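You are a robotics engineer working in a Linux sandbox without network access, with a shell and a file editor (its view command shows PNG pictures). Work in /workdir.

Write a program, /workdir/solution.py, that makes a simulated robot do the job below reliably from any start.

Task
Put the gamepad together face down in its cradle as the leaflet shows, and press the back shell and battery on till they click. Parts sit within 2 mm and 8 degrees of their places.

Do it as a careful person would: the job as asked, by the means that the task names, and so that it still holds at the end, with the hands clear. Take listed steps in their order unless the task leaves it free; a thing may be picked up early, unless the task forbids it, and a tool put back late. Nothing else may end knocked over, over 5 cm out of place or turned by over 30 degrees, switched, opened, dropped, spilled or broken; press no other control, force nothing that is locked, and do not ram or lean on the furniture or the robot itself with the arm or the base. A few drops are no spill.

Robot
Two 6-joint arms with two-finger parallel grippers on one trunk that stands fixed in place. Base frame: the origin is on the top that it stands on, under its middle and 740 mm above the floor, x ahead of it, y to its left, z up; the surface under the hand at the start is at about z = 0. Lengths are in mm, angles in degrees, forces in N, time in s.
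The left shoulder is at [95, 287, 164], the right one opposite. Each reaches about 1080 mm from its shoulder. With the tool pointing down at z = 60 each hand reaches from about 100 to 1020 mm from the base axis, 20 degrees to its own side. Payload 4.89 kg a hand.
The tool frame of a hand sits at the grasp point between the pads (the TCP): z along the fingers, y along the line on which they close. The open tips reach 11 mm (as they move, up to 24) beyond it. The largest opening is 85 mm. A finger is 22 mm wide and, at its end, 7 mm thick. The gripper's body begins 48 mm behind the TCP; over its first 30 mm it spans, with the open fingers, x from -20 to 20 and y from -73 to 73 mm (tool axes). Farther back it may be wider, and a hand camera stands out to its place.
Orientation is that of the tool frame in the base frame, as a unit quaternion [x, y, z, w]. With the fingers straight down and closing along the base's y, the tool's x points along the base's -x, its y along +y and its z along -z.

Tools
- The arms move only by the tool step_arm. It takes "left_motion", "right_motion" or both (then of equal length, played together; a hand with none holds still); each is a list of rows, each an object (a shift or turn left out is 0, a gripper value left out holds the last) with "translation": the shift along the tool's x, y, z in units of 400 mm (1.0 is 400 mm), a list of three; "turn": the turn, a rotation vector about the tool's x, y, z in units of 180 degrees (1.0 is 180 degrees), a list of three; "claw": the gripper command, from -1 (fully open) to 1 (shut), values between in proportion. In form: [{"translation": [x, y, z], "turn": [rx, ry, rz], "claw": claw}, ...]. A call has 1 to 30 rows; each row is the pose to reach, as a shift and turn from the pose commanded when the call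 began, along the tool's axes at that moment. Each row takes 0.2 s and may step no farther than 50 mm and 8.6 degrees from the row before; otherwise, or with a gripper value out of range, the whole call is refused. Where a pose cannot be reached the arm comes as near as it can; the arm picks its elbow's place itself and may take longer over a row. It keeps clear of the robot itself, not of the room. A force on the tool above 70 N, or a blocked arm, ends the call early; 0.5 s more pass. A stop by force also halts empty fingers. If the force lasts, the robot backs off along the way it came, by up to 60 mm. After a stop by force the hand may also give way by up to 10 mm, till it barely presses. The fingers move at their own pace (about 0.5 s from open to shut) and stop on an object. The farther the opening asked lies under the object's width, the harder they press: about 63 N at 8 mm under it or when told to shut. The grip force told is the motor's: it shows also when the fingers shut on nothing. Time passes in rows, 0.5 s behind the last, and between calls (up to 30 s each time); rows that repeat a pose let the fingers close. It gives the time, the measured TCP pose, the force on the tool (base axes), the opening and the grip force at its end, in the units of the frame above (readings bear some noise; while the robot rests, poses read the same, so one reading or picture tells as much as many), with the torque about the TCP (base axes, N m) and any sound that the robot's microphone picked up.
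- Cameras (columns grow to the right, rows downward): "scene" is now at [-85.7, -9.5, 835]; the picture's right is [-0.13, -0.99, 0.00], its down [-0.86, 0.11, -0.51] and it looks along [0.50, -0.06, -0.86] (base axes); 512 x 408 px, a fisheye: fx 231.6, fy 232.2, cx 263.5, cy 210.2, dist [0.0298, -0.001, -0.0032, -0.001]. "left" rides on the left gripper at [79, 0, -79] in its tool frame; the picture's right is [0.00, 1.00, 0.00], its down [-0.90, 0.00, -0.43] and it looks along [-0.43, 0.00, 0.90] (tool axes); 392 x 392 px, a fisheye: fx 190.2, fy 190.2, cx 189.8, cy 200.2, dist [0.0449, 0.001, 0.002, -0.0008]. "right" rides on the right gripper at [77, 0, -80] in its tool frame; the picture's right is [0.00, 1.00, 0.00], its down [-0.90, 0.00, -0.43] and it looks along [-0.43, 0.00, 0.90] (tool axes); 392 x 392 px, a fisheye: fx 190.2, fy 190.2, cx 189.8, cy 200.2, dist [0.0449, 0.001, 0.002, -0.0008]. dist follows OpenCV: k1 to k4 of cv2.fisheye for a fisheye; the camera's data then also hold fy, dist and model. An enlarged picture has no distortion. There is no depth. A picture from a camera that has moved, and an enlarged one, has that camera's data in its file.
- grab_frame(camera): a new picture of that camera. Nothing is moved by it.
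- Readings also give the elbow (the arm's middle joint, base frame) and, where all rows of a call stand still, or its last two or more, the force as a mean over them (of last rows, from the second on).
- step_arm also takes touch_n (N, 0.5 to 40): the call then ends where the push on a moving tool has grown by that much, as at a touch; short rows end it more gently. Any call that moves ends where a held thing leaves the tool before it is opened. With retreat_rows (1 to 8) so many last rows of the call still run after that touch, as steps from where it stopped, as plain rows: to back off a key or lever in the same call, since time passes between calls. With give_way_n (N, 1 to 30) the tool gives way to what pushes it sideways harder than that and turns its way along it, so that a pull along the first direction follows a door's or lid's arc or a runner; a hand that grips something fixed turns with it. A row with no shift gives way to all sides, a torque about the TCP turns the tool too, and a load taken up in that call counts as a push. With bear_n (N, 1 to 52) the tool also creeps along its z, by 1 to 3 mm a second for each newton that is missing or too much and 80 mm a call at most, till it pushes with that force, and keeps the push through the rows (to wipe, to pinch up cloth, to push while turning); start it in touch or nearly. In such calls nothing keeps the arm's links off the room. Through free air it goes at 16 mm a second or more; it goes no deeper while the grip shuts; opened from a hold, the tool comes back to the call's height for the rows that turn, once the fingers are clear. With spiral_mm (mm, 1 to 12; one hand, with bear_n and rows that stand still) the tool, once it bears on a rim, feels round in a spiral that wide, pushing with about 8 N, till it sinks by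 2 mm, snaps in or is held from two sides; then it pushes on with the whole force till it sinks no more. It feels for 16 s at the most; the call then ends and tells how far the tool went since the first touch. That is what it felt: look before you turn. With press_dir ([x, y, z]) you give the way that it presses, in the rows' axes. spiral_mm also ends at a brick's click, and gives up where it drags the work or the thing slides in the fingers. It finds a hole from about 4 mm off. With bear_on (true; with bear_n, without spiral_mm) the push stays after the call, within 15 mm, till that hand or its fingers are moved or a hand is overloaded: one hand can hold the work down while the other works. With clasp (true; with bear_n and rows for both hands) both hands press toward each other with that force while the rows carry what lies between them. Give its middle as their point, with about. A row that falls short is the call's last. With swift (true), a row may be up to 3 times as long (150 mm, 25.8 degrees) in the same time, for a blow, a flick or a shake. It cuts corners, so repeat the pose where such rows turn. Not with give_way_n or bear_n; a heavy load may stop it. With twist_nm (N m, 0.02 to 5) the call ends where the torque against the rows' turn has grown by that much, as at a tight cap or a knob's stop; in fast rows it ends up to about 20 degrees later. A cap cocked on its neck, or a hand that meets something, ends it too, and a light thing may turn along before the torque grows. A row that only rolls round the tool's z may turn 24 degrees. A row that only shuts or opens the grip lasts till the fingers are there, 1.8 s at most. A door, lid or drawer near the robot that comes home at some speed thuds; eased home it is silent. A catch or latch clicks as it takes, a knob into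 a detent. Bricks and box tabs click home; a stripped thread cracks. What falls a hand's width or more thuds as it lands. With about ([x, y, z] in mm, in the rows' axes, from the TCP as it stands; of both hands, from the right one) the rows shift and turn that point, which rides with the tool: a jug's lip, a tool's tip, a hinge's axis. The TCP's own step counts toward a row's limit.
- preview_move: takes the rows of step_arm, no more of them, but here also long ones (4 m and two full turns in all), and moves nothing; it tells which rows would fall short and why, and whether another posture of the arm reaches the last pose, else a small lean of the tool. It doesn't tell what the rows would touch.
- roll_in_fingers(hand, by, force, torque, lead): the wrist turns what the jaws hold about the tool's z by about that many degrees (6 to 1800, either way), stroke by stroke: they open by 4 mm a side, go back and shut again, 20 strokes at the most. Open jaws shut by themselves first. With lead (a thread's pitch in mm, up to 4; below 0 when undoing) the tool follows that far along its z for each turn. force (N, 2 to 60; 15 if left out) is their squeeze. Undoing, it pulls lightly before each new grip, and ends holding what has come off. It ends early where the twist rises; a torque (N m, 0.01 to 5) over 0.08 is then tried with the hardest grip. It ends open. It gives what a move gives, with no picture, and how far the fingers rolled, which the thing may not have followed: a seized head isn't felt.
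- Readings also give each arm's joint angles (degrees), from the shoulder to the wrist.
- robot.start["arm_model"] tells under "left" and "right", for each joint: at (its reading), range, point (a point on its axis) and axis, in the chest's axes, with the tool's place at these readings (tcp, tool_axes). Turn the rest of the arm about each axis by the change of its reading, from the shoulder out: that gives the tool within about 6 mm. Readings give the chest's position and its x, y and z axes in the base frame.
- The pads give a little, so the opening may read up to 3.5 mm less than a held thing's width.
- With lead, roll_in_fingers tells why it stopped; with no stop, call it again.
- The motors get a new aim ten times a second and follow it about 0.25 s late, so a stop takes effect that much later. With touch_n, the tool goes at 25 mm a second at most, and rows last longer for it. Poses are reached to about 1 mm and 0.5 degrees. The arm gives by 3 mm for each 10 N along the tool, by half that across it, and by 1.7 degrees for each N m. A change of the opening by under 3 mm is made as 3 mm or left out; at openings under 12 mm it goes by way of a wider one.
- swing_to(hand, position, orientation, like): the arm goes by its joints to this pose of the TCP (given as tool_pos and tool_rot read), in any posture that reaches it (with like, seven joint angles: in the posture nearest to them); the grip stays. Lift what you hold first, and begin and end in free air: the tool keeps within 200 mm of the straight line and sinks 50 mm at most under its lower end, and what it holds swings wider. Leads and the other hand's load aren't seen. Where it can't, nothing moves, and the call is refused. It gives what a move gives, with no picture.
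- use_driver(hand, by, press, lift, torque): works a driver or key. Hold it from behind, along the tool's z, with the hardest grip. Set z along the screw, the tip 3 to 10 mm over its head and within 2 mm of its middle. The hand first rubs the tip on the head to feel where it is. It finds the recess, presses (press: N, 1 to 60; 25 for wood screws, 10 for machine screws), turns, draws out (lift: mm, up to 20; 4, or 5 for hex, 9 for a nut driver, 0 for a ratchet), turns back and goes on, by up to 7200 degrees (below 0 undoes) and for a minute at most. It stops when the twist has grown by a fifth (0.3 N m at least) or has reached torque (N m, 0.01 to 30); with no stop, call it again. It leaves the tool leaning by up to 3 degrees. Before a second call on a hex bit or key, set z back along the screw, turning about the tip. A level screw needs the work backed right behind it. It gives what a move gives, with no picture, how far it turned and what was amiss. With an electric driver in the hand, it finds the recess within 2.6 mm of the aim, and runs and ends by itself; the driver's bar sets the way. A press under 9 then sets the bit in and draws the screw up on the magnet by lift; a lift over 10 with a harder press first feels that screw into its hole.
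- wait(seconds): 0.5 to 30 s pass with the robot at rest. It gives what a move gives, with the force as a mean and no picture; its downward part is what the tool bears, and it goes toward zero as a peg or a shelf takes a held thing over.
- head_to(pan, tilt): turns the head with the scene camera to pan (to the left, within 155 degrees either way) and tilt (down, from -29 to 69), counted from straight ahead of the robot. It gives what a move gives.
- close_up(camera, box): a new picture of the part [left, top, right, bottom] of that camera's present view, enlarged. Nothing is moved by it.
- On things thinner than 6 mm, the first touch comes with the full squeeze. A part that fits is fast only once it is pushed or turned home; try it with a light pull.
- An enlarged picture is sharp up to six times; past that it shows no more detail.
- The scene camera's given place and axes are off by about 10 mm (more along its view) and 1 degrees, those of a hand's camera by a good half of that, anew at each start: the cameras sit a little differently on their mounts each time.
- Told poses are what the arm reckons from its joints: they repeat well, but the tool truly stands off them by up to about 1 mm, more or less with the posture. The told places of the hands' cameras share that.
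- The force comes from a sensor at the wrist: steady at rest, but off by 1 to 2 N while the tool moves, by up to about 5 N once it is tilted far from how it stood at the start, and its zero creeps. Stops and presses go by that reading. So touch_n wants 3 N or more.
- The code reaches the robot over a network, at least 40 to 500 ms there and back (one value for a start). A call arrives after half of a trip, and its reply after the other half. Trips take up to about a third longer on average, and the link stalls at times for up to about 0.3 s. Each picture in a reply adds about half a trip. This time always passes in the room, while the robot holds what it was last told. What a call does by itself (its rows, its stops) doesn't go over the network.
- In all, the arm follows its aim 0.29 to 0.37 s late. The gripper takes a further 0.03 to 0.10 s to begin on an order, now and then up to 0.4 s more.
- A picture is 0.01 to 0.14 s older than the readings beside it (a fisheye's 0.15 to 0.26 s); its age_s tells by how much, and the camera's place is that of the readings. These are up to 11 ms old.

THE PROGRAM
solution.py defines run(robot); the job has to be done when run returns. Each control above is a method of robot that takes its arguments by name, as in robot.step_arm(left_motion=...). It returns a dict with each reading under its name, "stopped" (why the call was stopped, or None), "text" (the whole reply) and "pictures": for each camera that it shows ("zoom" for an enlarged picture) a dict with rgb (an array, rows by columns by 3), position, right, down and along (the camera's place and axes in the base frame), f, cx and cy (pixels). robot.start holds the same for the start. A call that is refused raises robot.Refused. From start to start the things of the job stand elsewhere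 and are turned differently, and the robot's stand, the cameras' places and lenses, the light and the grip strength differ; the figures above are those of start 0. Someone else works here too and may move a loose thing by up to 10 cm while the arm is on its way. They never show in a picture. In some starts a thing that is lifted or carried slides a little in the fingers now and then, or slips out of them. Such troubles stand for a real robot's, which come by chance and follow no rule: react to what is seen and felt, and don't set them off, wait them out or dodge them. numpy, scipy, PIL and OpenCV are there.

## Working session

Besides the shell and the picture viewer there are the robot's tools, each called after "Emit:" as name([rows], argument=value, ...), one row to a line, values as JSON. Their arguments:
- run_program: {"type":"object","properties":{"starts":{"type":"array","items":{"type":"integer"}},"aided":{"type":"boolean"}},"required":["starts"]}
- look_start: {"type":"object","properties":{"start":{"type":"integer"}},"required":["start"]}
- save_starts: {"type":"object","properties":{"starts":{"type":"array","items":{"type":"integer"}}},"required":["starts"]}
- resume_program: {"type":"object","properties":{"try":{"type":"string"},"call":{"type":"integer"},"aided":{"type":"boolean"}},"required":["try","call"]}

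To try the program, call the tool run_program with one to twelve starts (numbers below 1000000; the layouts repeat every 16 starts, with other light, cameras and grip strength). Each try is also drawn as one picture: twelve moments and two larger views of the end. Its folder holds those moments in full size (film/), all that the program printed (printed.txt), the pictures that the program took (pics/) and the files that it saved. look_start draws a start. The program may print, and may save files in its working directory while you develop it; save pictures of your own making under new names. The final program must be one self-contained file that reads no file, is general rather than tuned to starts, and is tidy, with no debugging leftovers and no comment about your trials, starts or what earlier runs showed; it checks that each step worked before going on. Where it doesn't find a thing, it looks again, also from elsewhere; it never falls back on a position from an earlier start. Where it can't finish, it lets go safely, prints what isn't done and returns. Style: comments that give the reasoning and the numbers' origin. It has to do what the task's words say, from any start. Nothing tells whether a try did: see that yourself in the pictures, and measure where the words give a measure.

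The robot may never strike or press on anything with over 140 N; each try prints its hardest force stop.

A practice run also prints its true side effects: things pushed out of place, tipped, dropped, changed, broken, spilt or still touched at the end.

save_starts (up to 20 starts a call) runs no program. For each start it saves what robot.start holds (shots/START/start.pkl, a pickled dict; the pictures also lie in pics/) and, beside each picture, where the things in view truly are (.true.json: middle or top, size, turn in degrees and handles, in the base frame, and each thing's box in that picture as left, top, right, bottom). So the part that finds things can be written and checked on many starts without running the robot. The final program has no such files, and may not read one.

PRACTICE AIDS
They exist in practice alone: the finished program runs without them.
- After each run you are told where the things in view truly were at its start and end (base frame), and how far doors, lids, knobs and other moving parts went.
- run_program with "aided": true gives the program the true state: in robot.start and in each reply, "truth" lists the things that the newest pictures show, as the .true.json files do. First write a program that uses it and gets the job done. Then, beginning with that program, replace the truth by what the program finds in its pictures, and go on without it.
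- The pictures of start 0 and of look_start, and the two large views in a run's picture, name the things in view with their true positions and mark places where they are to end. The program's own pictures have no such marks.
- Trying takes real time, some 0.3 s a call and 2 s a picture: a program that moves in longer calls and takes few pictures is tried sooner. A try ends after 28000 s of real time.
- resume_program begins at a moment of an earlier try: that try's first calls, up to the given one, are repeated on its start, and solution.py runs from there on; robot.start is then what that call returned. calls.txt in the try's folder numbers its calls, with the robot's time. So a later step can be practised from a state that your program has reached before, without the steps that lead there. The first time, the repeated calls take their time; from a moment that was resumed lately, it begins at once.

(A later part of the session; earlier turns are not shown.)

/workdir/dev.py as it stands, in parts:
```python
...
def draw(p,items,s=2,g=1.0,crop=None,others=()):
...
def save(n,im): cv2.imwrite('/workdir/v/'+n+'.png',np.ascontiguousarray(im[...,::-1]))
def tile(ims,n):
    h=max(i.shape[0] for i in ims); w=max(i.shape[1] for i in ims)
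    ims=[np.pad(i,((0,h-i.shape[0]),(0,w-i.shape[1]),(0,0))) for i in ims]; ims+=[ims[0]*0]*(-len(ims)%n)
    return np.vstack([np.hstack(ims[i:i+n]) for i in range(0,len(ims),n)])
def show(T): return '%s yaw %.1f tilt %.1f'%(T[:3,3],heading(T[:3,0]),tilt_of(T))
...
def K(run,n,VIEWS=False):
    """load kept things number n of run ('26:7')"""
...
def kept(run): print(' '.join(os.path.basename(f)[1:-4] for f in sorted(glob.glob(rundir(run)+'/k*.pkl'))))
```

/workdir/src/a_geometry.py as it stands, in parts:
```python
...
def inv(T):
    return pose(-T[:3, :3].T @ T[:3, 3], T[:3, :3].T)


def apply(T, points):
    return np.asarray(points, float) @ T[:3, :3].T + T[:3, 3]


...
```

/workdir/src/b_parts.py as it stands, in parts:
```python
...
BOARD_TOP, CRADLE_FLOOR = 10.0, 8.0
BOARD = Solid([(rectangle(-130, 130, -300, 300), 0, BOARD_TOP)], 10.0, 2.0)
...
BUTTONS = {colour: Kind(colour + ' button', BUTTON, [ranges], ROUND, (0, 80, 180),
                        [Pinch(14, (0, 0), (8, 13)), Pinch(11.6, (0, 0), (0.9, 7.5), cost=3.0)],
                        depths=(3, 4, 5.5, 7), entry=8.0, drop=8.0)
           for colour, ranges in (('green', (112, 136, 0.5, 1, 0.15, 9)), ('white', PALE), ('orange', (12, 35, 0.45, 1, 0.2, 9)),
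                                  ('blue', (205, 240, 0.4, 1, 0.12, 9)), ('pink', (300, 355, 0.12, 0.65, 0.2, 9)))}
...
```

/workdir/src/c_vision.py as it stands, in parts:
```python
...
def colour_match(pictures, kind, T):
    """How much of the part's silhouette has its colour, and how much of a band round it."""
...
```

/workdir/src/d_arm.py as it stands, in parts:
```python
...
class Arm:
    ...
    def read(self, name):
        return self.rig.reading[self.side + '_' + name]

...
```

Emit:
run_program(starts=[1008,20003,300004,4005,50008,600010,7003,80013,900014,1007,2001,30006])

```text
start 1008: the program ran to its end; ended at 1576 s after 1073 calls; force stops 0; side effects: none; picture: runs/052_start1008/film.png
truly, at the start (base frame, mm): gamepad face shell middle [390.0, 195.0, 26.0], turned -90.0 degrees; cross key middle [113.0, -76.0, 6.0], turned -121.0 degrees; orange gamepad button middle [143.0, 59.0, 6.0], turned -53.0 degrees; blue gamepad button middle [137.0, 135.0, 6.0], turned 45.0 degrees; menu key strip middle [275.0, 256.0, 16.0], turned 61.0 degrees; shoulder key middle [216.0, 168.0, 15.0], turned 82.0 degrees; shoulder key middle [350.0, 310.0, 6.0], turned -176.0 degrees; small vibration motor middle [258.0, 160.0, 19.0], turned 19.0 degrees; small vibration motor middle [159.0, 98.0, 9.0], turned -62.0 degrees; rubber contact pad middle [228.0, -145.0, 21.0], turned -90.0 degrees; rubber contact pad middle [228.0, -210.0, 21.0], turned -90.0 degrees; gamepad circuit board middle [300.0, -210.0, 23.0], turned -90.0 degrees; gamepad back shell middle [395.0, -210.0, 19.0], turned -90.0 degrees; clip-on battery middle [431.0, -19.0, 17.0], turned -115.0 degrees; gamepad leaflet middle [587.0, -78.0, 133.0], turned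 -89.0 degrees; fuses case middle [667.0, 342.0, 32.0], turned -92.0 degrees
truly, at the end (base frame, mm): gamepad face shell middle [256.0, -9.0, 33.0], turned -90.0 degrees; orange gamepad button middle [275.0, 38.0, 26.0], turned 118.0 degrees; blue gamepad button middle [262.0, 26.0, 26.0], turned -101.0 degrees; menu key strip middle [253.0, -9.0, 27.0], turned 90.0 degrees; shoulder key middle [292.0, 31.0, 30.0], turned -90.0 degrees; shoulder key middle [293.0, -49.0, 30.0], turned 90.0 degrees; small vibration motor middle [230.0, -62.0, 34.0], turned 124.0 degrees; small vibration motor middle [229.0, 43.0, 34.0], turned 105.0 degrees; gamepad circuit board middle [263.0, -9.0, 41.0], turned -90.0 degrees; gamepad back shell middle [256.0, -9.0, 42.0], turned -90.0 degrees; clip-on battery middle [268.0, -9.0, 55.0], turned -90.0 degrees; gamepad kit board middle [320.0, -10.0, 10.0], turned -90.0 degrees; gamepad cradle middle [255.0, -10.0, 20.0], turned -90.0 degrees; gamepad leaflet middle [587.0, -78.0, 133.0], turned -89.0 degrees
orange button: stopped in row 5 (right hand): the held thing left the tool; the commanded pose is now the measured one
cross key: as the cross key is turned, the fingers would meet the pins round its seat
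cross key: as the cross key is turned, the fingers would meet the pins round its seat
shoulder key: stopped in row 7 (right hand): the held thing left the tool; the commanded pose is now the measured one
shoulder key: stopped in row 20 (right hand): the held thing left the tool; the commanded pose is now the measured one
The gamepad is put together; the back shell and the battery have clicked.

start 20003: the program ran to its end; ended at 1802 s after 1468 calls; force stops 0; side effects: none; picture: runs/052_start20003/film.png
truly, at the start (base frame, mm): gamepad face shell middle [390.0, 295.0, 26.0], turned -90.0 degrees; cross key middle [128.0, 259.0, 6.0], turned 19.0 degrees; orange gamepad button middle [225.0, 357.0, 16.0], turned 26.0 degrees; green gamepad button middle [106.0, 98.0, 6.0], turned -147.0 degrees; pink gamepad button middle [254.0, 311.0, 16.0], turned -140.0 degrees; blue gamepad button middle [81.0, 296.0, 6.0], turned -139.0 degrees; white gamepad button middle [265.0, 204.0, 16.0], turned -40.0 degrees; menu key strip middle [228.0, 406.0, 5.0], turned 117.0 degrees; shoulder key middle [318.0, 206.0, 15.0], turned 177.0 degrees; shoulder key middle [12.0, 283.0, 5.0], turned -20.0 degrees; small vibration motor middle [166.0, 150.0, 9.0], turned -78.0 degrees; small vibration motor middle [215.0, 301.0, 19.0], turned 50.0 degrees; rubber contact pad middle [228.0, -45.0, 21.0], turned -90.0 degrees; rubber contact pad middle [228.0, -110.0, 21.0], turned -90.0 degrees; gamepad circuit board middle [300.0, -110.0, 23.0], turned -90.0 degrees; gamepad back shell middle [421.0, -74.0, 19.0], turned 96.0 degrees
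truly, at the end (base frame, mm): gamepad face shell middle [256.0, 90.0, 33.0], turned -90.0 degrees; cross key middle [262.0, 43.0, 26.0], turned 90.0 degrees; orange gamepad button middle [274.0, 138.0, 26.0], turned -34.0 degrees; green gamepad button middle [261.0, 151.0, 26.0], turned 35.0 degrees; pink gamepad button middle [249.0, 138.0, 26.0], turned -143.0 degrees; blue gamepad button middle [261.0, 126.0, 26.0], turned 129.0 degrees; white gamepad button middle [273.0, 90.0, 26.0], turned 108.0 degrees; menu key strip middle [253.0, 90.0, 27.0], turned 90.0 degrees; shoulder key middle [292.0, 131.0, 30.0], turned -90.0 degrees; shoulder key middle [292.0, 51.0, 30.0], turned -90.0 degrees; small vibration motor middle [229.0, 143.0, 34.0], turned -63.0 degrees; small vibration motor middle [230.0, 37.0, 34.0], turned 35.0 degrees; rubber contact pad middle [262.0, 139.0, 35.0], turned 0.0 degrees; rubber contact pad middle [262.0, 42.0, 35.0], turned 90.0 degrees; gamepad circuit board middle [263.0, 90.0, 41.0], turned -90.0 degrees; gamepad back shell middle [256.0, 90.0, 42.0], turned -90.0 degrees
green button: the green button is not held as meant
menu strip: the menu strip is not held as meant
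menu strip: the menu strip is not held as meant
The gamepad is put together; the back shell and the battery have clicked.

start 300004: the program ran to its end; ended at 1681 s after 1047 calls; force stops 0; side effects: none; picture: runs/052_start300004/film.png
truly, at the start (base frame, mm): gamepad face shell middle [390.0, 295.0, 26.0], turned -90.0 degrees; cross key middle [237.0, 223.0, 16.0], turned -122.0 degrees; orange gamepad button middle [140.0, 121.0, 6.0], turned 73.0 degrees; green gamepad button middle [233.0, 401.0, 7.0], turned 167.0 degrees; pink gamepad button middle [364.0, 404.0, 6.0], turned -15.0 degrees; blue gamepad button middle [132.0, 197.0, 6.0], turned -100.0 degrees; white gamepad button middle [-5.0, 214.0, 6.0], turned -81.0 degrees; menu key strip middle [14.0, 163.0, 6.0], turned -17.0 degrees; shoulder key middle [68.0, 129.0, 5.0], turned 97.0 degrees; shoulder key middle [271.0, 352.0, 15.0], turned -90.0 degrees; small vibration motor middle [165.0, 315.0, 9.0], turned -92.0 degrees; small vibration motor middle [176.0, 275.0, 9.0], turned 83.0 degrees; rubber contact pad middle [228.0, -45.0, 21.0], turned -90.0 degrees; rubber contact pad middle [228.0, -110.0, 21.0], turned -90.0 degrees; gamepad circuit board middle [300.0, -110.0, 23.0], turned -90.0 degrees; gamepad back shell middle [395.0, -110.0, 19.0], turned -90.0 degrees
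truly, at the end (base frame, mm): gamepad face shell middle [256.0, 90.0, 33.0], turned -90.0 degrees; cross key middle [262.0, 42.0, 26.0], turned -180.0 degrees; green gamepad button middle [263.0, 151.0, 26.0], turned 159.0 degrees; pink gamepad button middle [250.0, 139.0, 26.0], turned -1.0 degrees; shoulder key middle [293.0, 131.0, 30.0], turned -90.0 degrees; shoulder key middle [294.0, 51.0, 30.0], turned -90.0 degrees; small vibration motor middle [230.0, 144.0, 34.0], turned -6.0 degrees; small vibration motor middle [230.0, 38.0, 34.0], turned 18.0 degrees; rubber contact pad middle [263.0, 139.0, 35.0], turned 90.0 degrees; rubber contact pad middle [263.0, 43.0, 35.0], turned 0.0 degrees; gamepad circuit board middle [263.0, 90.0, 41.0], turned -90.0 degrees; gamepad back shell middle [256.0, 90.0, 42.0], turned -90.0 degrees; clip-on battery middle [268.0, 91.0, 55.0], turned -90.0 degrees; gamepad kit board middle [320.0, 90.0, 10.0], turned -90.0 degrees; gamepad cradle middle [255.0, 90.0, 20.0], turned -90.0 degrees; gamepad leaflet middle [614.0, 75.0, 133.0], turned -90.0 degrees
cross key: as the cross key is turned, the fingers would meet the pins round its seat
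back shell: stopped in row 5 (right hand): the held thing left the tool; the commanded pose is now the measured one
back shell: the back shell does not go in
The gamepad is put together; the back shell and the battery have clicked.

start 4005: the program ran to its end; ended at 403 s after 326 calls; force stops 0; side effects: none; picture: runs/052_start4005/film.png
truly, at the start (base frame, mm): gamepad face shell middle [390.0, 195.0, 26.0], turned -90.0 degrees; cross key middle [140.0, -83.0, 6.0], turned 143.0 degrees; orange gamepad button middle [236.0, 299.0, 7.0], turned -167.0 degrees; blue gamepad button middle [277.0, 315.0, 6.0], turned 2.0 degrees; white gamepad button middle [267.0, 189.0, 16.0], turned -114.0 degrees; shoulder key middle [118.0, 86.0, 5.0], turned 2.0 degrees; shoulder key middle [317.0, 127.0, 15.0], turned -103.0 degrees; small vibration motor middle [169.0, 210.0, 7.0], turned -88.0 degrees; small vibration motor middle [234.0, 224.0, 19.0], turned 55.0 degrees; rubber contact pad middle [228.0, -145.0, 21.0], turned -90.0 degrees; rubber contact pad middle [228.0, -210.0, 21.0], turned -90.0 degrees; gamepad circuit board middle [300.0, -210.0, 23.0], turned -90.0 degrees; gamepad back shell middle [395.0, -210.0, 19.0], turned -90.0 degrees; clip-on battery middle [374.0, 70.0, 17.0], turned -83.0 degrees; gamepad leaflet middle [585.0, 11.0, 133.0], turned -86.0 degrees; fuses case middle [667.0, 342.0, 32.0], turned -92.0 degrees
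truly, at the end (base frame, mm): gamepad face shell middle [256.0, -10.0, 33.0], turned -90.0 degrees; cross key middle [140.0, -83.0, 6.0], turned 143.0 degrees; orange gamepad button middle [236.0, 299.0, 7.0], turned -167.0 degrees; green gamepad button middle [37.0, 122.0, 6.0], turned -129.0 degrees; pink gamepad button middle [90.0, 187.0, 6.0], turned 180.0 degrees; blue gamepad button middle [277.0, 315.0, 6.0], turned 2.0 degrees; white gamepad button middle [267.0, 189.0, 16.0], turned -114.0 degrees; menu key strip middle [88.0, -26.0, 6.0], turned 118.0 degrees; shoulder key middle [118.0, 86.0, 5.0], turned 2.0 degrees; shoulder key middle [317.0, 127.0, 15.0], turned -103.0 degrees; small vibration motor middle [169.0, 210.0, 7.0], turned -88.0 degrees; small vibration motor middle [234.0, 224.0, 19.0], turned 55.0 degrees; rubber contact pad middle [228.0, -145.0, 21.0], turned -90.0 degrees; rubber contact pad middle [228.0, -210.0, 21.0], turned -90.0 degrees; gamepad circuit board middle [300.0, -210.0, 23.0], turned -90.0 degrees; gamepad back shell middle [395.0, -210.0, 19.0], turned -90.0 degrees
Stopped: the green button is not to be found. Not done: green button, white button, orange button, blue button, pink button, menu strip, cross key, motor, motor, shoulder key, shoulder key, contact pad, contact pad, circuit board, back shell, battery.

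start 50008: the program ran to its end; ended at 2005 s after 1304 calls; force stops 0; side effects: none; picture: runs/052_start50008/film.png
truly, at the start (base frame, mm): gamepad face shell middle [406.0, 223.0, 26.0], turned 80.0 degrees; cross key middle [142.0, 188.0, 6.0], turned 174.0 degrees; green gamepad button middle [174.0, 353.0, 6.0], turned -88.0 degrees; pink gamepad button middle [118.0, 100.0, 6.0], turned -84.0 degrees; white gamepad button middle [133.0, 28.0, 6.0], turned -53.0 degrees; menu key strip middle [212.0, 173.0, 16.0], turned 160.0 degrees; shoulder key middle [321.0, 354.0, 5.0], turned 151.0 degrees; shoulder key middle [260.0, 271.0, 15.0], turned -112.0 degrees; small vibration motor middle [273.0, 186.0, 19.0], turned 150.0 degrees; small vibration motor middle [163.0, 243.0, 9.0], turned -174.0 degrees; rubber contact pad middle [228.0, -95.0, 21.0], turned -90.0 degrees; rubber contact pad middle [228.0, -160.0, 21.0], turned -90.0 degrees; gamepad circuit board middle [300.0, -160.0, 23.0], turned -90.0 degrees; gamepad back shell middle [417.0, -103.0, 19.0], turned 93.0 degrees; clip-on battery middle [413.0, 90.0, 17.0], turned 97.0 degrees; gamepad leaflet middle [589.0, -22.0, 133.0], turned -87.0 degrees
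truly, at the end (base frame, mm): gamepad face shell middle [255.0, 41.0, 33.0], turned -90.0 degrees; cross key middle [261.0, -7.0, 26.0], turned -90.0 degrees; green gamepad button middle [261.0, 101.0, 26.0], turned 153.0 degrees; pink gamepad button middle [248.0, 89.0, 26.0], turned -172.0 degrees; white gamepad button middle [274.0, 41.0, 26.0], turned -172.0 degrees; menu key strip middle [252.0, 41.0, 27.0], turned 90.0 degrees; shoulder key middle [292.0, 1.0, 30.0], turned -90.0 degrees; shoulder key middle [292.0, 81.0, 30.0], turned -91.0 degrees; small vibration motor middle [229.0, 94.0, 34.0], turned -59.0 degrees; small vibration motor middle [229.0, -12.0, 34.0], turned 80.0 degrees; rubber contact pad middle [261.0, 90.0, 35.0], turned 0.0 degrees; gamepad circuit board middle [262.0, 42.0, 41.0], turned -90.0 degrees; gamepad back shell middle [255.0, 41.0, 42.0], turned -90.0 degrees; clip-on battery middle [267.0, 41.0, 55.0], turned -90.0 degrees; gamepad kit board middle [320.0, 40.0, 10.0], turned -90.0 degrees; gamepad cradle middle [255.0, 40.0, 20.0], turned -90.0 degrees
The gamepad is put together; the back shell and the battery have clicked.

start 600010: the program ran to its end; ended at 2909 s after 1521 calls; force stops 0; side effects: none; picture: runs/052_start600010/film.png
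truly, at the start (base frame, mm): gamepad face shell middle [390.0, 195.0, 26.0], turned -90.0 degrees; cross key middle [49.0, 129.0, 6.0], turned 137.0 degrees; green gamepad button middle [301.0, 240.0, 16.0], turned 36.0 degrees; pink gamepad button middle [177.0, 10.0, 6.0], turned -2.0 degrees; white gamepad button middle [112.0, 4.0, 6.0], turned -1.0 degrees; menu key strip middle [331.0, 298.0, 6.0], turned 175.0 degrees; shoulder key middle [149.0, 232.0, 5.0], turned -2.0 degrees; small vibration motor middle [231.0, 121.0, 19.0], turned 39.0 degrees; small vibration motor middle [265.0, 245.0, 19.0], turned 0.0 degrees; rubber contact pad middle [228.0, -145.0, 21.0], turned -90.0 degrees; rubber contact pad middle [228.0, -210.0, 21.0], turned -90.0 degrees; gamepad circuit board middle [300.0, -210.0, 23.0], turned -90.0 degrees; gamepad back shell middle [395.0, -210.0, 19.0], turned -90.0 degrees; clip-on battery middle [405.0, 42.0, 17.0], turned 51.0 degrees; gamepad leaflet middle [588.0, 25.0, 133.0], turned -85.0 degrees; fuses case middle [667.0, 342.0, 32.0], turned -92.0 degrees
truly, at the end (base frame, mm): gamepad face shell middle [256.0, -10.0, 33.0], turned -90.0 degrees; green gamepad button middle [262.0, 51.0, 26.0], turned -110.0 degrees; pink gamepad button middle [249.0, 38.0, 26.0], turned -94.0 degrees; white gamepad button middle [274.0, -9.0, 26.0], turned 44.0 degrees; menu key strip middle [253.0, -10.0, 27.0], turned 90.0 degrees; shoulder key middle [293.0, 30.0, 30.0], turned -90.0 degrees; shoulder key middle [292.0, -50.0, 30.0], turned -90.0 degrees; small vibration motor middle [230.0, 43.0, 34.0], turned 69.0 degrees; small vibration motor middle [229.0, -63.0, 34.0], turned 1.0 degrees; rubber contact pad middle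 [262.0, 38.0, 35.0], turned -90.0 degrees; rubber contact pad middle [262.0, -58.0, 35.0], turned -89.0 degrees; gamepad circuit board middle [263.0, -10.0, 41.0], turned -90.0 degrees; gamepad back shell middle [256.0, -10.0, 42.0], turned -90.0 degrees; clip-on battery middle [268.0, -10.0, 55.0], turned 90.0 degrees; gamepad kit board middle [320.0, -10.0, 10.0], turned -90.0 degrees; gamepad cradle middle [255.0, -10.0, 20.0], turned -90.0 degrees
contact pad: the contact pad is not held as meant
contact pad: the contact pad is not held as meant
contact pad: the contact pad is not held as meant
The gamepad is put together; the back shell and the battery have clicked.

start 7003: the program ran to its end; ended at 1524 s after 844 calls; force stops 0; side effects: none; picture: runs/052_start7003/film.png
truly, at the start (base frame, mm): gamepad face shell middle [402.0, 126.0, 26.0], turned -79.0 degrees; cross key middle [240.0, 209.0, 16.0], turned -97.0 degrees; orange gamepad button middle [121.0, -68.0, 6.0], turned -82.0 degrees; green gamepad button middle [118.0, 115.0, 6.0], turned 48.0 degrees; pink gamepad button middle [341.0, 268.0, 6.0], turned -57.0 degrees; blue gamepad button middle [176.0, 88.0, 6.0], turned 158.0 degrees; white gamepad button middle [300.0, 70.0, 16.0], turned 65.0 degrees; menu key strip middle [117.0, 214.0, 6.0], turned 104.0 degrees; shoulder key middle [201.0, 264.0, 5.0], turned 30.0 degrees; shoulder key middle [179.0, 215.0, 11.0], turned -2.0 degrees; small vibration motor middle [340.0, 228.0, 19.0], turned -178.0 degrees; small vibration motor middle [155.0, 279.0, 9.0], turned -6.0 degrees; rubber contact pad middle [228.0, -195.0, 21.0], turned -90.0 degrees; rubber contact pad middle [228.0, -260.0, 21.0],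 turned -90.0 degrees; gamepad circuit board middle [300.0, -260.0, 23.0], turned -90.0 degrees; gamepad back shell middle [395.0, -260.0, 19.0], turned -90.0 degrees
truly, at the end (base frame, mm): gamepad face shell middle [256.0, -60.0, 33.0], turned -90.0 degrees; cross key middle [262.0, -108.0, 26.0], turned -180.0 degrees; orange gamepad button middle [274.0, -12.0, 26.0], turned 158.0 degrees; green gamepad button middle [262.0, 0.0, 26.0], turned 105.0 degrees; pink gamepad button middle [249.0, -12.0, 26.0], turned 124.0 degrees; blue gamepad button middle [262.0, -24.0, 26.0], turned 158.0 degrees; white gamepad button middle [274.0, -60.0, 26.0], turned -117.0 degrees; menu key strip middle [253.0, -60.0, 27.0], turned 89.0 degrees; shoulder key middle [293.0, -20.0, 30.0], turned -90.0 degrees; shoulder key middle [293.0, -100.0, 30.0], turned -91.0 degrees; small vibration motor middle [229.0, -113.0, 34.0], turned 122.0 degrees; small vibration motor middle [230.0, -7.0, 34.0], turned 128.0 degrees; rubber contact pad middle [262.0, -12.0, 35.0], turned -90.0 degrees; rubber contact pad middle [262.0, -107.0, 35.0], turned 90.0 degrees; gamepad circuit board middle [263.0, -60.0, 41.0], turned -90.0 degrees; gamepad back shell middle [256.0, -60.0, 42.0], turned -90.0 degrees
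cross key: as the cross key is turned, the fingers would meet the pins round its seat
motor: it is no longer seen in its seat
The gamepad is put together; the back shell and the battery have clicked.

start 80013: the program ran to its end; ended at 1719 s after 1389 calls; force stops 0; side effects: none; picture: runs/052_start80013/film.png
truly, at the start (base frame, mm): gamepad face shell middle [393.0, 158.0, 26.0], turned -90.0 degrees; cross key middle [240.0, 116.0, 16.0], turned -21.0 degrees; orange gamepad button middle [327.0, 310.0, 6.0], turned 9.0 degrees; pink gamepad button middle [148.0, 9.0, 6.0], turned 99.0 degrees; blue gamepad button middle [162.0, -46.0, 6.0], turned -123.0 degrees; white gamepad button middle [268.0, 315.0, 6.0], turned 6.0 degrees; shoulder key middle [168.0, 312.0, 5.0], turned -88.0 degrees; small vibration motor middle [162.0, 74.0, 9.0], turned 140.0 degrees; small vibration motor middle [176.0, 192.0, 9.0], turned -9.0 degrees; rubber contact pad middle [228.0, -145.0, 21.0], turned -90.0 degrees; rubber contact pad middle [228.0, -210.0, 21.0], turned -90.0 degrees; gamepad circuit board middle [300.0, -210.0, 23.0], turned -90.0 degrees; gamepad back shell middle [395.0, -210.0, 19.0], turned -90.0 degrees; clip-on battery middle [414.0, -66.0, 17.0], turned 75.0 degrees; gamepad leaflet middle [608.0, -34.0, 133.0], turned -90.0 degrees; fuses case middle [667.0, 342.0, 32.0], turned -92.0 degrees
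truly, at the end (base frame, mm): gamepad face shell middle [256.0, -11.0, 33.0], turned -90.0 degrees; cross key middle [262.0, -58.0, 26.0], turned -90.0 degrees; orange gamepad button middle [274.0, 37.0, 26.0], turned 11.0 degrees; pink gamepad button middle [249.0, 37.0, 26.0], turned 0.0 degrees; blue gamepad button middle [262.0, 25.0, 26.0], turned -93.0 degrees; white gamepad button middle [274.0, -11.0, 26.0], turned 7.0 degrees; shoulder key middle [293.0, -51.0, 30.0], turned -90.0 degrees; shoulder key middle [293.0, 29.0, 30.0], turned -90.0 degrees; small vibration motor middle [229.0, 42.0, 34.0], turned -39.0 degrees; small vibration motor middle [229.0, -63.0, 34.0], turned -129.0 degrees; rubber contact pad middle [262.0, 38.0, 35.0], turned -180.0 degrees; rubber contact pad middle [262.0, -58.0, 35.0], turned 180.0 degrees; gamepad circuit board middle [263.0, -11.0, 41.0], turned -90.0 degrees; gamepad back shell middle [256.0, -11.0, 42.0], turned -90.0 degrees; clip-on battery middle [268.0, -10.0, 55.0], turned 90.0 degrees; gamepad kit board middle [320.0, -10.0, 10.0], turned -90.0 degrees
menu strip: the menu strip has slid too far in the fingers
cross key: as the cross key is turned, the fingers would meet the pins round its seat
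The gamepad is put together; the back shell and the battery have clicked.

start 900014: the program ran to its end; ended at 2417 s after 1485 calls; force stops 0; side effects: none; picture: runs/052_start900014/film.png
truly, at the start (base frame, mm): gamepad face shell middle [397.0, 56.0, 26.0], turned -85.0 degrees; cross key middle [337.0, 168.0, 16.0], turned -61.0 degrees; orange gamepad button middle [175.0, 73.0, 6.0], turned -94.0 degrees; green gamepad button middle [145.0, 137.0, 6.0], turned -4.0 degrees; blue gamepad button middle [219.0, 154.0, 16.0], turned -174.0 degrees; menu key strip middle [133.0, -166.0, 6.0], turned 31.0 degrees; shoulder key middle [124.0, 205.0, 5.0], turned 156.0 degrees; small vibration motor middle [312.0, 121.0, 19.0], turned 168.0 degrees; small vibration motor middle [225.0, 60.0, 19.0], turned 102.0 degrees; rubber contact pad middle [228.0, -245.0, 21.0], turned -90.0 degrees; rubber contact pad middle [228.0, -310.0, 21.0], turned -90.0 degrees; gamepad circuit board middle [300.0, -310.0, 23.0], turned -90.0 degrees; gamepad back shell middle [405.0, -247.0, 19.0], turned 109.0 degrees; clip-on battery middle [430.0, -74.0, 17.0], turned -74.0 degrees; gamepad leaflet middle [601.0, -125.0, 133.0], turned -95.0 degrees; fuses case middle [667.0, 242.0, 32.0], turned -92.0 degrees
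truly, at the end (base frame, mm): gamepad face shell middle [256.0, -110.0, 33.0], turned -90.0 degrees; cross key middle [262.0, -158.0, 26.0], turned -89.0 degrees; orange gamepad button middle [275.0, -63.0, 26.0], turned 174.0 degrees; green gamepad button middle [262.0, -50.0, 26.0], turned 30.0 degrees; blue gamepad button middle [262.0, -75.0, 26.0], turned -115.0 degrees; menu key strip middle [253.0, -110.0, 27.0], turned -90.0 degrees; shoulder key middle [293.0, -150.0, 30.0], turned -90.0 degrees; small vibration motor middle [230.0, -163.0, 34.0], turned 33.0 degrees; small vibration motor middle [229.0, -57.0, 34.0], turned -13.0 degrees; rubber contact pad middle [262.0, -158.0, 35.0], turned 0.0 degrees; rubber contact pad middle [262.0, -62.0, 35.0], turned 90.0 degrees; gamepad circuit board middle [263.0, -110.0, 41.0], turned -90.0 degrees; gamepad back shell middle [256.0, -110.0, 42.0], turned -90.0 degrees; clip-on battery middle [268.0, -110.0, 55.0], turned -90.0 degrees; gamepad kit board middle [320.0, -110.0, 10.0], turned -90.0 degrees; gamepad cradle middle [255.0, -110.0, 20.0], turned -90.0 degrees
green button: the green button is not held as meant
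cross key: as the cross key is turned, the fingers would meet the pins round its seat
The gamepad is put together; the back shell and the battery have clicked.

start 1007: the program ran to its end; ended at 2139 s after 1462 calls; force stops 0; side effects: none; picture: runs/052_start1007/film.png
truly, at the start (base frame, mm): gamepad face shell middle [386.0, 123.0, 26.0], turned 94.0 degrees; cross key middle [244.0, 308.0, 6.0], turned -146.0 degrees; orange gamepad button middle [99.0, -10.0, 6.0], turned -69.0 degrees; green gamepad button middle [112.0, 134.0, 6.0], turned 53.0 degrees; pink gamepad button middle [176.0, 95.0, 6.0], turned 140.0 degrees; blue gamepad button middle [358.0, 318.0, 6.0], turned -150.0 degrees; white gamepad button middle [291.0, 132.0, 16.0], turned -132.0 degrees; menu key strip middle [80.0, 58.0, 6.0], turned 175.0 degrees; shoulder key middle [181.0, 166.0, 6.0], turned 91.0 degrees; shoulder key middle [114.0, -68.0, 5.0], turned 112.0 degrees; small vibration motor middle [322.0, 245.0, 19.0], turned -19.0 degrees; small vibration motor middle [295.0, 285.0, 19.0], turned 53.0 degrees; rubber contact pad middle [228.0, -145.0, 21.0], turned -90.0 degrees; rubber contact pad middle [228.0, -210.0, 21.0], turned -90.0 degrees; gamepad circuit board middle [300.0, -210.0, 23.0], turned -90.0 degrees; gamepad back shell middle [395.0, -210.0, 19.0], turned -90.0 degrees
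truly, at the end (base frame, mm): gamepad face shell middle [256.0, -10.0, 33.0], turned -90.0 degrees; cross key middle [262.0, -58.0, 26.0], turned -91.0 degrees; orange gamepad button middle [274.0, 38.0, 26.0], turned -118.0 degrees; green gamepad button middle [262.0, 50.0, 26.0], turned 42.0 degrees; pink gamepad button middle [250.0, 38.0, 26.0], turned 71.0 degrees; blue gamepad button middle [262.0, 26.0, 26.0], turned -81.0 degrees; white gamepad button middle [274.0, -10.0, 26.0], turned 15.0 degrees; menu key strip middle [253.0, -10.0, 27.0], turned 90.0 degrees; shoulder key middle [293.0, -50.0, 30.0], turned -90.0 degrees; shoulder key middle [293.0, 30.0, 30.0], turned -90.0 degrees; small vibration motor middle [229.0, -63.0, 34.0], turned -80.0 degrees; small vibration motor middle [230.0, 43.0, 34.0], turned 39.0 degrees; rubber contact pad middle [262.0, -58.0, 35.0], turned 90.0 degrees; rubber contact pad middle [262.0, 38.0, 35.0], turned 0.0 degrees; gamepad circuit board middle [263.0, -10.0, 41.0], turned -90.0 degrees; gamepad back shell middle [256.0, -10.0, 42.0], turned -90.0 degrees
face shell: stopped in row 7 (right hand): the held thing left the tool; the commanded pose is now the measured one
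blue button: stopped in row 16 (right hand): the held thing left the tool; the commanded pose is now the measured one
The gamepad is put together; the back shell and the battery have clicked.

start 2001: the program ran to its end; ended at 2591 s after 1390 calls; force stops 1, the hardest at 70 N; side effects: none; picture: runs/052_start2001/film.png
truly, at the start (base frame, mm): gamepad face shell middle [390.0, 95.0, 26.0], turned -90.0 degrees; cross key middle [297.0, 201.0, 11.0], turned -65.0 degrees; pink gamepad button middle [268.0, 155.0, 16.0], turned -30.0 degrees; blue gamepad button middle [206.0, 178.0, 16.0], turned 63.0 degrees; menu key strip middle [180.0, 106.0, 5.0], turned -100.0 degrees; shoulder key middle [82.0, 195.0, 5.0], turned -26.0 degrees; shoulder key middle [350.0, 203.0, 5.0], turned -147.0 degrees; small vibration motor middle [177.0, -166.0, 9.0], turned 79.0 degrees; rubber contact pad middle [228.0, -245.0, 21.0], turned -90.0 degrees; rubber contact pad middle [228.0, -310.0, 21.0], turned -90.0 degrees; gamepad circuit board middle [300.0, -310.0, 23.0], turned -90.0 degrees; gamepad back shell middle [407.0, -300.0, 19.0], turned -91.0 degrees; clip-on battery middle [356.0, -120.0, 17.0], turned -34.0 degrees; fuses case middle [667.0, 242.0, 32.0], turned -92.0 degrees; gamepad leaflet middle [575.0, -163.0, 133.0], turned -92.0 degrees; hinges case middle [657.0, -615.0, 32.0], turned -95.0 degrees
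truly, at the end (base frame, mm): gamepad face shell middle [256.0, -110.0, 33.0], turned -90.0 degrees; cross key middle [262.0, -158.0, 26.0], turned 90.0 degrees; pink gamepad button middle [250.0, -62.0, 26.0], turned 121.0 degrees; blue gamepad button middle [262.0, -75.0, 26.0], turned -78.0 degrees; menu key strip middle [253.0, -110.0, 27.0], turned 89.0 degrees; shoulder key middle [293.0, -70.0, 30.0], turned -90.0 degrees; shoulder key middle [293.0, -150.0, 30.0], turned -90.0 degrees; small vibration motor middle [230.0, -57.0, 34.0], turned 64.0 degrees; rubber contact pad middle [263.0, -62.0, 35.0], turned 1.0 degrees; rubber contact pad middle [262.0, -158.0, 35.0], turned 91.0 degrees; gamepad circuit board middle [264.0, -110.0, 41.0], turned -90.0 degrees; gamepad back shell middle [256.0, -110.0, 42.0], turned -90.0 degrees; clip-on battery middle [268.0, -110.0, 55.0], turned -90.0 degrees; gamepad kit board middle [320.0, -110.0, 10.0], turned -90.0 degrees; gamepad cradle middle [255.0, -110.0, 20.0], turned -90.0 degrees; gamepad leaflet middle [584.0, -161.0, 133.0], turned -90.0 degrees
face shell: stopped in row 3 (right hand): the held thing left the tool; the commanded pose is now the measured one
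menu strip: the menu strip is not held as meant
menu strip: the menu strip is not held as meant
The gamepad is put together; the back shell and the battery have clicked.

start 30006: the program ran to its end; ended at 2945 s after 1424 calls; force stops 0; side effects: none; picture: runs/052_start30006/film.png
truly, at the start (base frame, mm): gamepad face shell middle [432.0, 109.0, 23.0], turned -95.0 degrees; cross key middle [58.0, -110.0, 6.0], turned 174.0 degrees; orange gamepad button middle [190.0, 228.0, 6.0], turned 105.0 degrees; green gamepad button middle [352.0, 116.0, 16.0], turned -127.0 degrees; pink gamepad button middle [218.0, 128.0, 16.0], turned 88.0 degrees; white gamepad button middle [338.0, 184.0, 16.0], turned -170.0 degrees; menu key strip middle [295.0, 138.0, 16.0], turned 98.0 degrees; shoulder key middle [277.0, 205.0, 5.0], turned -166.0 degrees; small vibration motor middle [169.0, 153.0, 9.0], turned 139.0 degrees; small vibration motor middle [264.0, 154.0, 19.0], turned 110.0 degrees; rubber contact pad middle [228.0, -245.0, 21.0], turned -90.0 degrees; rubber contact pad middle [228.0, -310.0, 21.0], turned -90.0 degrees; gamepad circuit board middle [300.0, -310.0, 23.0], turned -90.0 degrees; gamepad back shell middle [395.0, -310.0, 19.0], turned -90.0 degrees; clip-on battery middle [442.0, -85.0, 17.0], turned -173.0 degrees; fuses case middle [667.0, 242.0, 32.0], turned -92.0 degrees
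truly, at the end (base frame, mm): gamepad face shell middle [255.0, -109.0, 33.0], turned -90.0 degrees; orange gamepad button middle [274.0, -61.0, 26.0], turned 104.0 degrees; green gamepad button middle [261.0, -48.0, 26.0], turned -115.0 degrees; pink gamepad button middle [249.0, -61.0, 26.0], turned 86.0 degrees; white gamepad button middle [273.0, -109.0, 26.0], turned -20.0 degrees; menu key strip middle [252.0, -109.0, 27.0], turned -90.0 degrees; shoulder key middle [292.0, -149.0, 30.0], turned -90.0 degrees; shoulder key middle [292.0, -69.0, 30.0], turned -90.0 degrees; small vibration motor middle [229.0, -162.0, 34.0], turned -174.0 degrees; gamepad circuit board middle [263.0, -109.0, 41.0], turned -90.0 degrees; gamepad back shell middle [255.0, -109.0, 42.0], turned -90.0 degrees; clip-on battery middle [267.0, -109.0, 55.0], turned -90.0 degrees; gamepad kit board middle [320.0, -110.0, 10.0], turned -90.0 degrees; gamepad cradle middle [255.0, -110.0, 20.0], turned -90.0 degrees; gamepad leaflet middle [608.0, -88.0, 133.0], turned -92.0 degrees; duster middle [299.0, 335.0, 23.0], its own corners [[287.0, 423.0, 25.0], [280.0, 337.0, 5.0], [260.0, 279.0, 10.0], [378.0, 336.0, 6.0]], 19% lying open
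cross key: as the cross key is turned, the fingers would meet the pins round its seat
cross key: as the cross key is turned, the fingers would meet the pins round its seat
cross key: the cross key does not go in
cross key: as the cross key is turned, the fingers would meet the pins round its seat
The gamepad is put together; the back shell and the battery have clicked.
```

```bash
cd /workdir; cat runs/052_start4005/log.txt | cut -c1-180 | head -90; python3 -c "
exec(open('dev.py').read()); kept('52:4005')"
```

```text
[   1] start
[  47] ===== face shell t 42.9
[ 293] examine face shell [391. 195.  24.] -> [390.63, 194.83, 16.4] y-0.1 t0.0 support 0.41 inside 0.79 score 0.67
[ 294]   share 0.57 sunk 0.00
[ 317] chose False cost 3.3 w 56 lean 8/8 yaw 90/90 refused 0 [-0.7 11.  15.3]
[ 321] again [-0.36  0.44 -0.8 ] turn 0.6 tilt 0.6 support 0.47 share 0.63 in 0.71
[ 325] down [-0.3  -0.17  0.3 ] 0.26 [ 1.  -0.1 -0.4] None
[ 327] closed 56.0 27.1 [ 0.9 -0.5 -0.1]
[ 335] held [ 0.03 -0.26  0.1 ] [-0. -0.  0.] support 0.42 share 0.54
[ 335] gamepad [ 0.06  0.38 -0.58] [ 0.  0. 13.] 0.00 support 0.50 0.50
[ 341] begin [ 0.17  0.11 -0.45] [ 0.26  0.25 -0.08] [ 0.4  0.  -0.4]
[ 345] lower to -1.0: [0.34 0.27 1.36] [0.3 0.  0.5] stopped in row 12 (right hand): the force on the tool change
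[ 351] begin [ 0.15  0.26 -0.32] [ 0.18 -0.16 -0.03] [ 0.8 -0.2 -1.1]
[ 354] lower to -1.0: [0.05 0.16 0.97] [0.  0.1 0.8] stopped in row 7 (right hand): the force on the tool changed
[ 362] CHECK face shell [ 0.25 -0.15  0.66] [-0.1 -0.3 -0.1] support 0.45 share 0.59 raised 0.45
[ 362] ===== green button t 156.4
[ 386] examine green button [ 38. 122.   6.] -> [37.57, 122.36, -0.49] y-2.0 t0.0 support 0.29 inside 0.83 score 0.54
[ 387]   share 0.80 sunk 0.00
[ 403] examine green button [232. 315.   7.] -> [237.75, 305.25, 4.87] y94.5 t76.4 support 0.15 inside 0.15 score 0.16
[ 404]   share 0.28 sunk 0.00
[ 467] examine green button [ 39. 122.   6.] -> [37.09, 122.17, -0.09] y6.3 t0.0 support 0.31 inside 0.60 score 0.48
[ 467]   share 0.83 sunk 0.00
[ 485] examine green button [129.  73.   7.] -> [121.88, 75.89, 7.02] y168.5 t101.2 support 0.11 inside 0.18 score 0.16
[ 485]   share 0.20 sunk 0.00
[ 555] examine green button [ 40. 121.   6.] -> [37.59, 122.36, -0.8] y8.1 t0.0 support 0.30 inside 0.77 score 0.59
[ 555]   share 0.81 sunk 0.00
[ 629] examine green button [ 38. 122.   6.] -> [37.34, 122.06, -0.84] y-0.9 t0.0 support 0.33 inside 0.85 score 0.61
[ 629]   share 0.84 sunk 0.00
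[ 645] examine green button [229. 315.   7.] -> [237.79, 305.06, 4.32] y95.4 t76.3 support 0.15 inside 0.19 score 0.18
[ 646]   share 0.28 sunk 0.00
[ 711] examine green button [ 39. 122.   6.] -> [37.15, 122.09, -0.37] y7.6 t0.0 support 0.32 inside 0.60 score 0.48
[ 711]   share 0.84 sunk 0.00
[ 724] examine green button [129.  69.   7.] -> [121.75, 75.89, 6.85] y180.0 t99.7 support 0.12 inside 0.21 score 0.17
[ 724]   share 0.22 sunk 0.00
[ 747] examine green button [107.  79.   7.] -> [104.4, 80.75, 5.75] y88.4 t79.2 support 0.16 inside 0.05 score 0.15
[ 748]   share 0.29 sunk 0.00
[ 748] FAILED Traceback (most recent call last):
  File "solution.py", line 2371, in run
    fitter.fit(kind, seat)
    ~~~~~~~~~~^^^^^^^^^^^^
  File "solution.py", line 2313, in fit
    done = self.bring(kind, seat)
  File "solution.py", line 2281, in bring
    sighting = bench.find(kind, self.last_seen)
  File "solution.py", line 1539, in find
    raise Lost('the %s is not to be found' % kind.name)
<run_path>.Lost: the green button is not to be found

[ 756] END 402.5
001_survey 002_examine 003_choose 004_again 005_both 006_seat 007_examine 008_examine 009_survey 010_examine 011_examine 012_survey 013_examine 014_survey 015_examine 016_examine 017_survey 018_examine 019_examine 020_examine
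```

```bash
cd /workdir && cat > t53.py <<'EOF'
exec(open('dev.py').read())
ims=[]
for n in (7,10,13):
    b,pics,kind,spot,T=K('52:4005',n)
    print(show(T), b.board[:3,3], [(c,round(float(colour_match(pics,k,T)[0]),2)) for c,k in BUTTONS.items()])
    points = apply(inv(b.board) @ T, kind.solid.points)
    print('dip',(BOARD_TOP * (np.abs(points[:, :2]) < BOARD.high[:2] - 2).all(1) - points[:, 2]).max(), len(pics))
    ims+=[draw(p,[(kind.solid,T)],1) for p in pics]
save('a',tile(ims,3))
EOF
python3 t53.py
```

```text
[ 37.57 122.36  -0.49] yaw -2.0 tilt 0.0 [319.96 -10.27  -0.7 ] [('green', 0.83), ('white', 0.0), ('orange', 0.0), ('blue', 0.0), ('pink', 0.0)]
dip -0.2150596874866542 3
[ 37.09 122.17  -0.09] yaw 6.3 tilt 0.0 [319.96 -10.27  -0.7 ] [('green', 0.6), ('white', 0.0), ('orange', 0.0), ('blue', 0.0), ('pink', 0.0)]
dip -0.6095990695635867 3
[ 37.59 122.36  -0.8 ] yaw 8.1 tilt 0.0 [319.96 -10.27  -0.7 ] [('green', 0.77), ('white', 0.0), ('orange', 0.0), ('blue', 0.0), ('pink', 0.0)]
dip 0.09579337626147152 3
```

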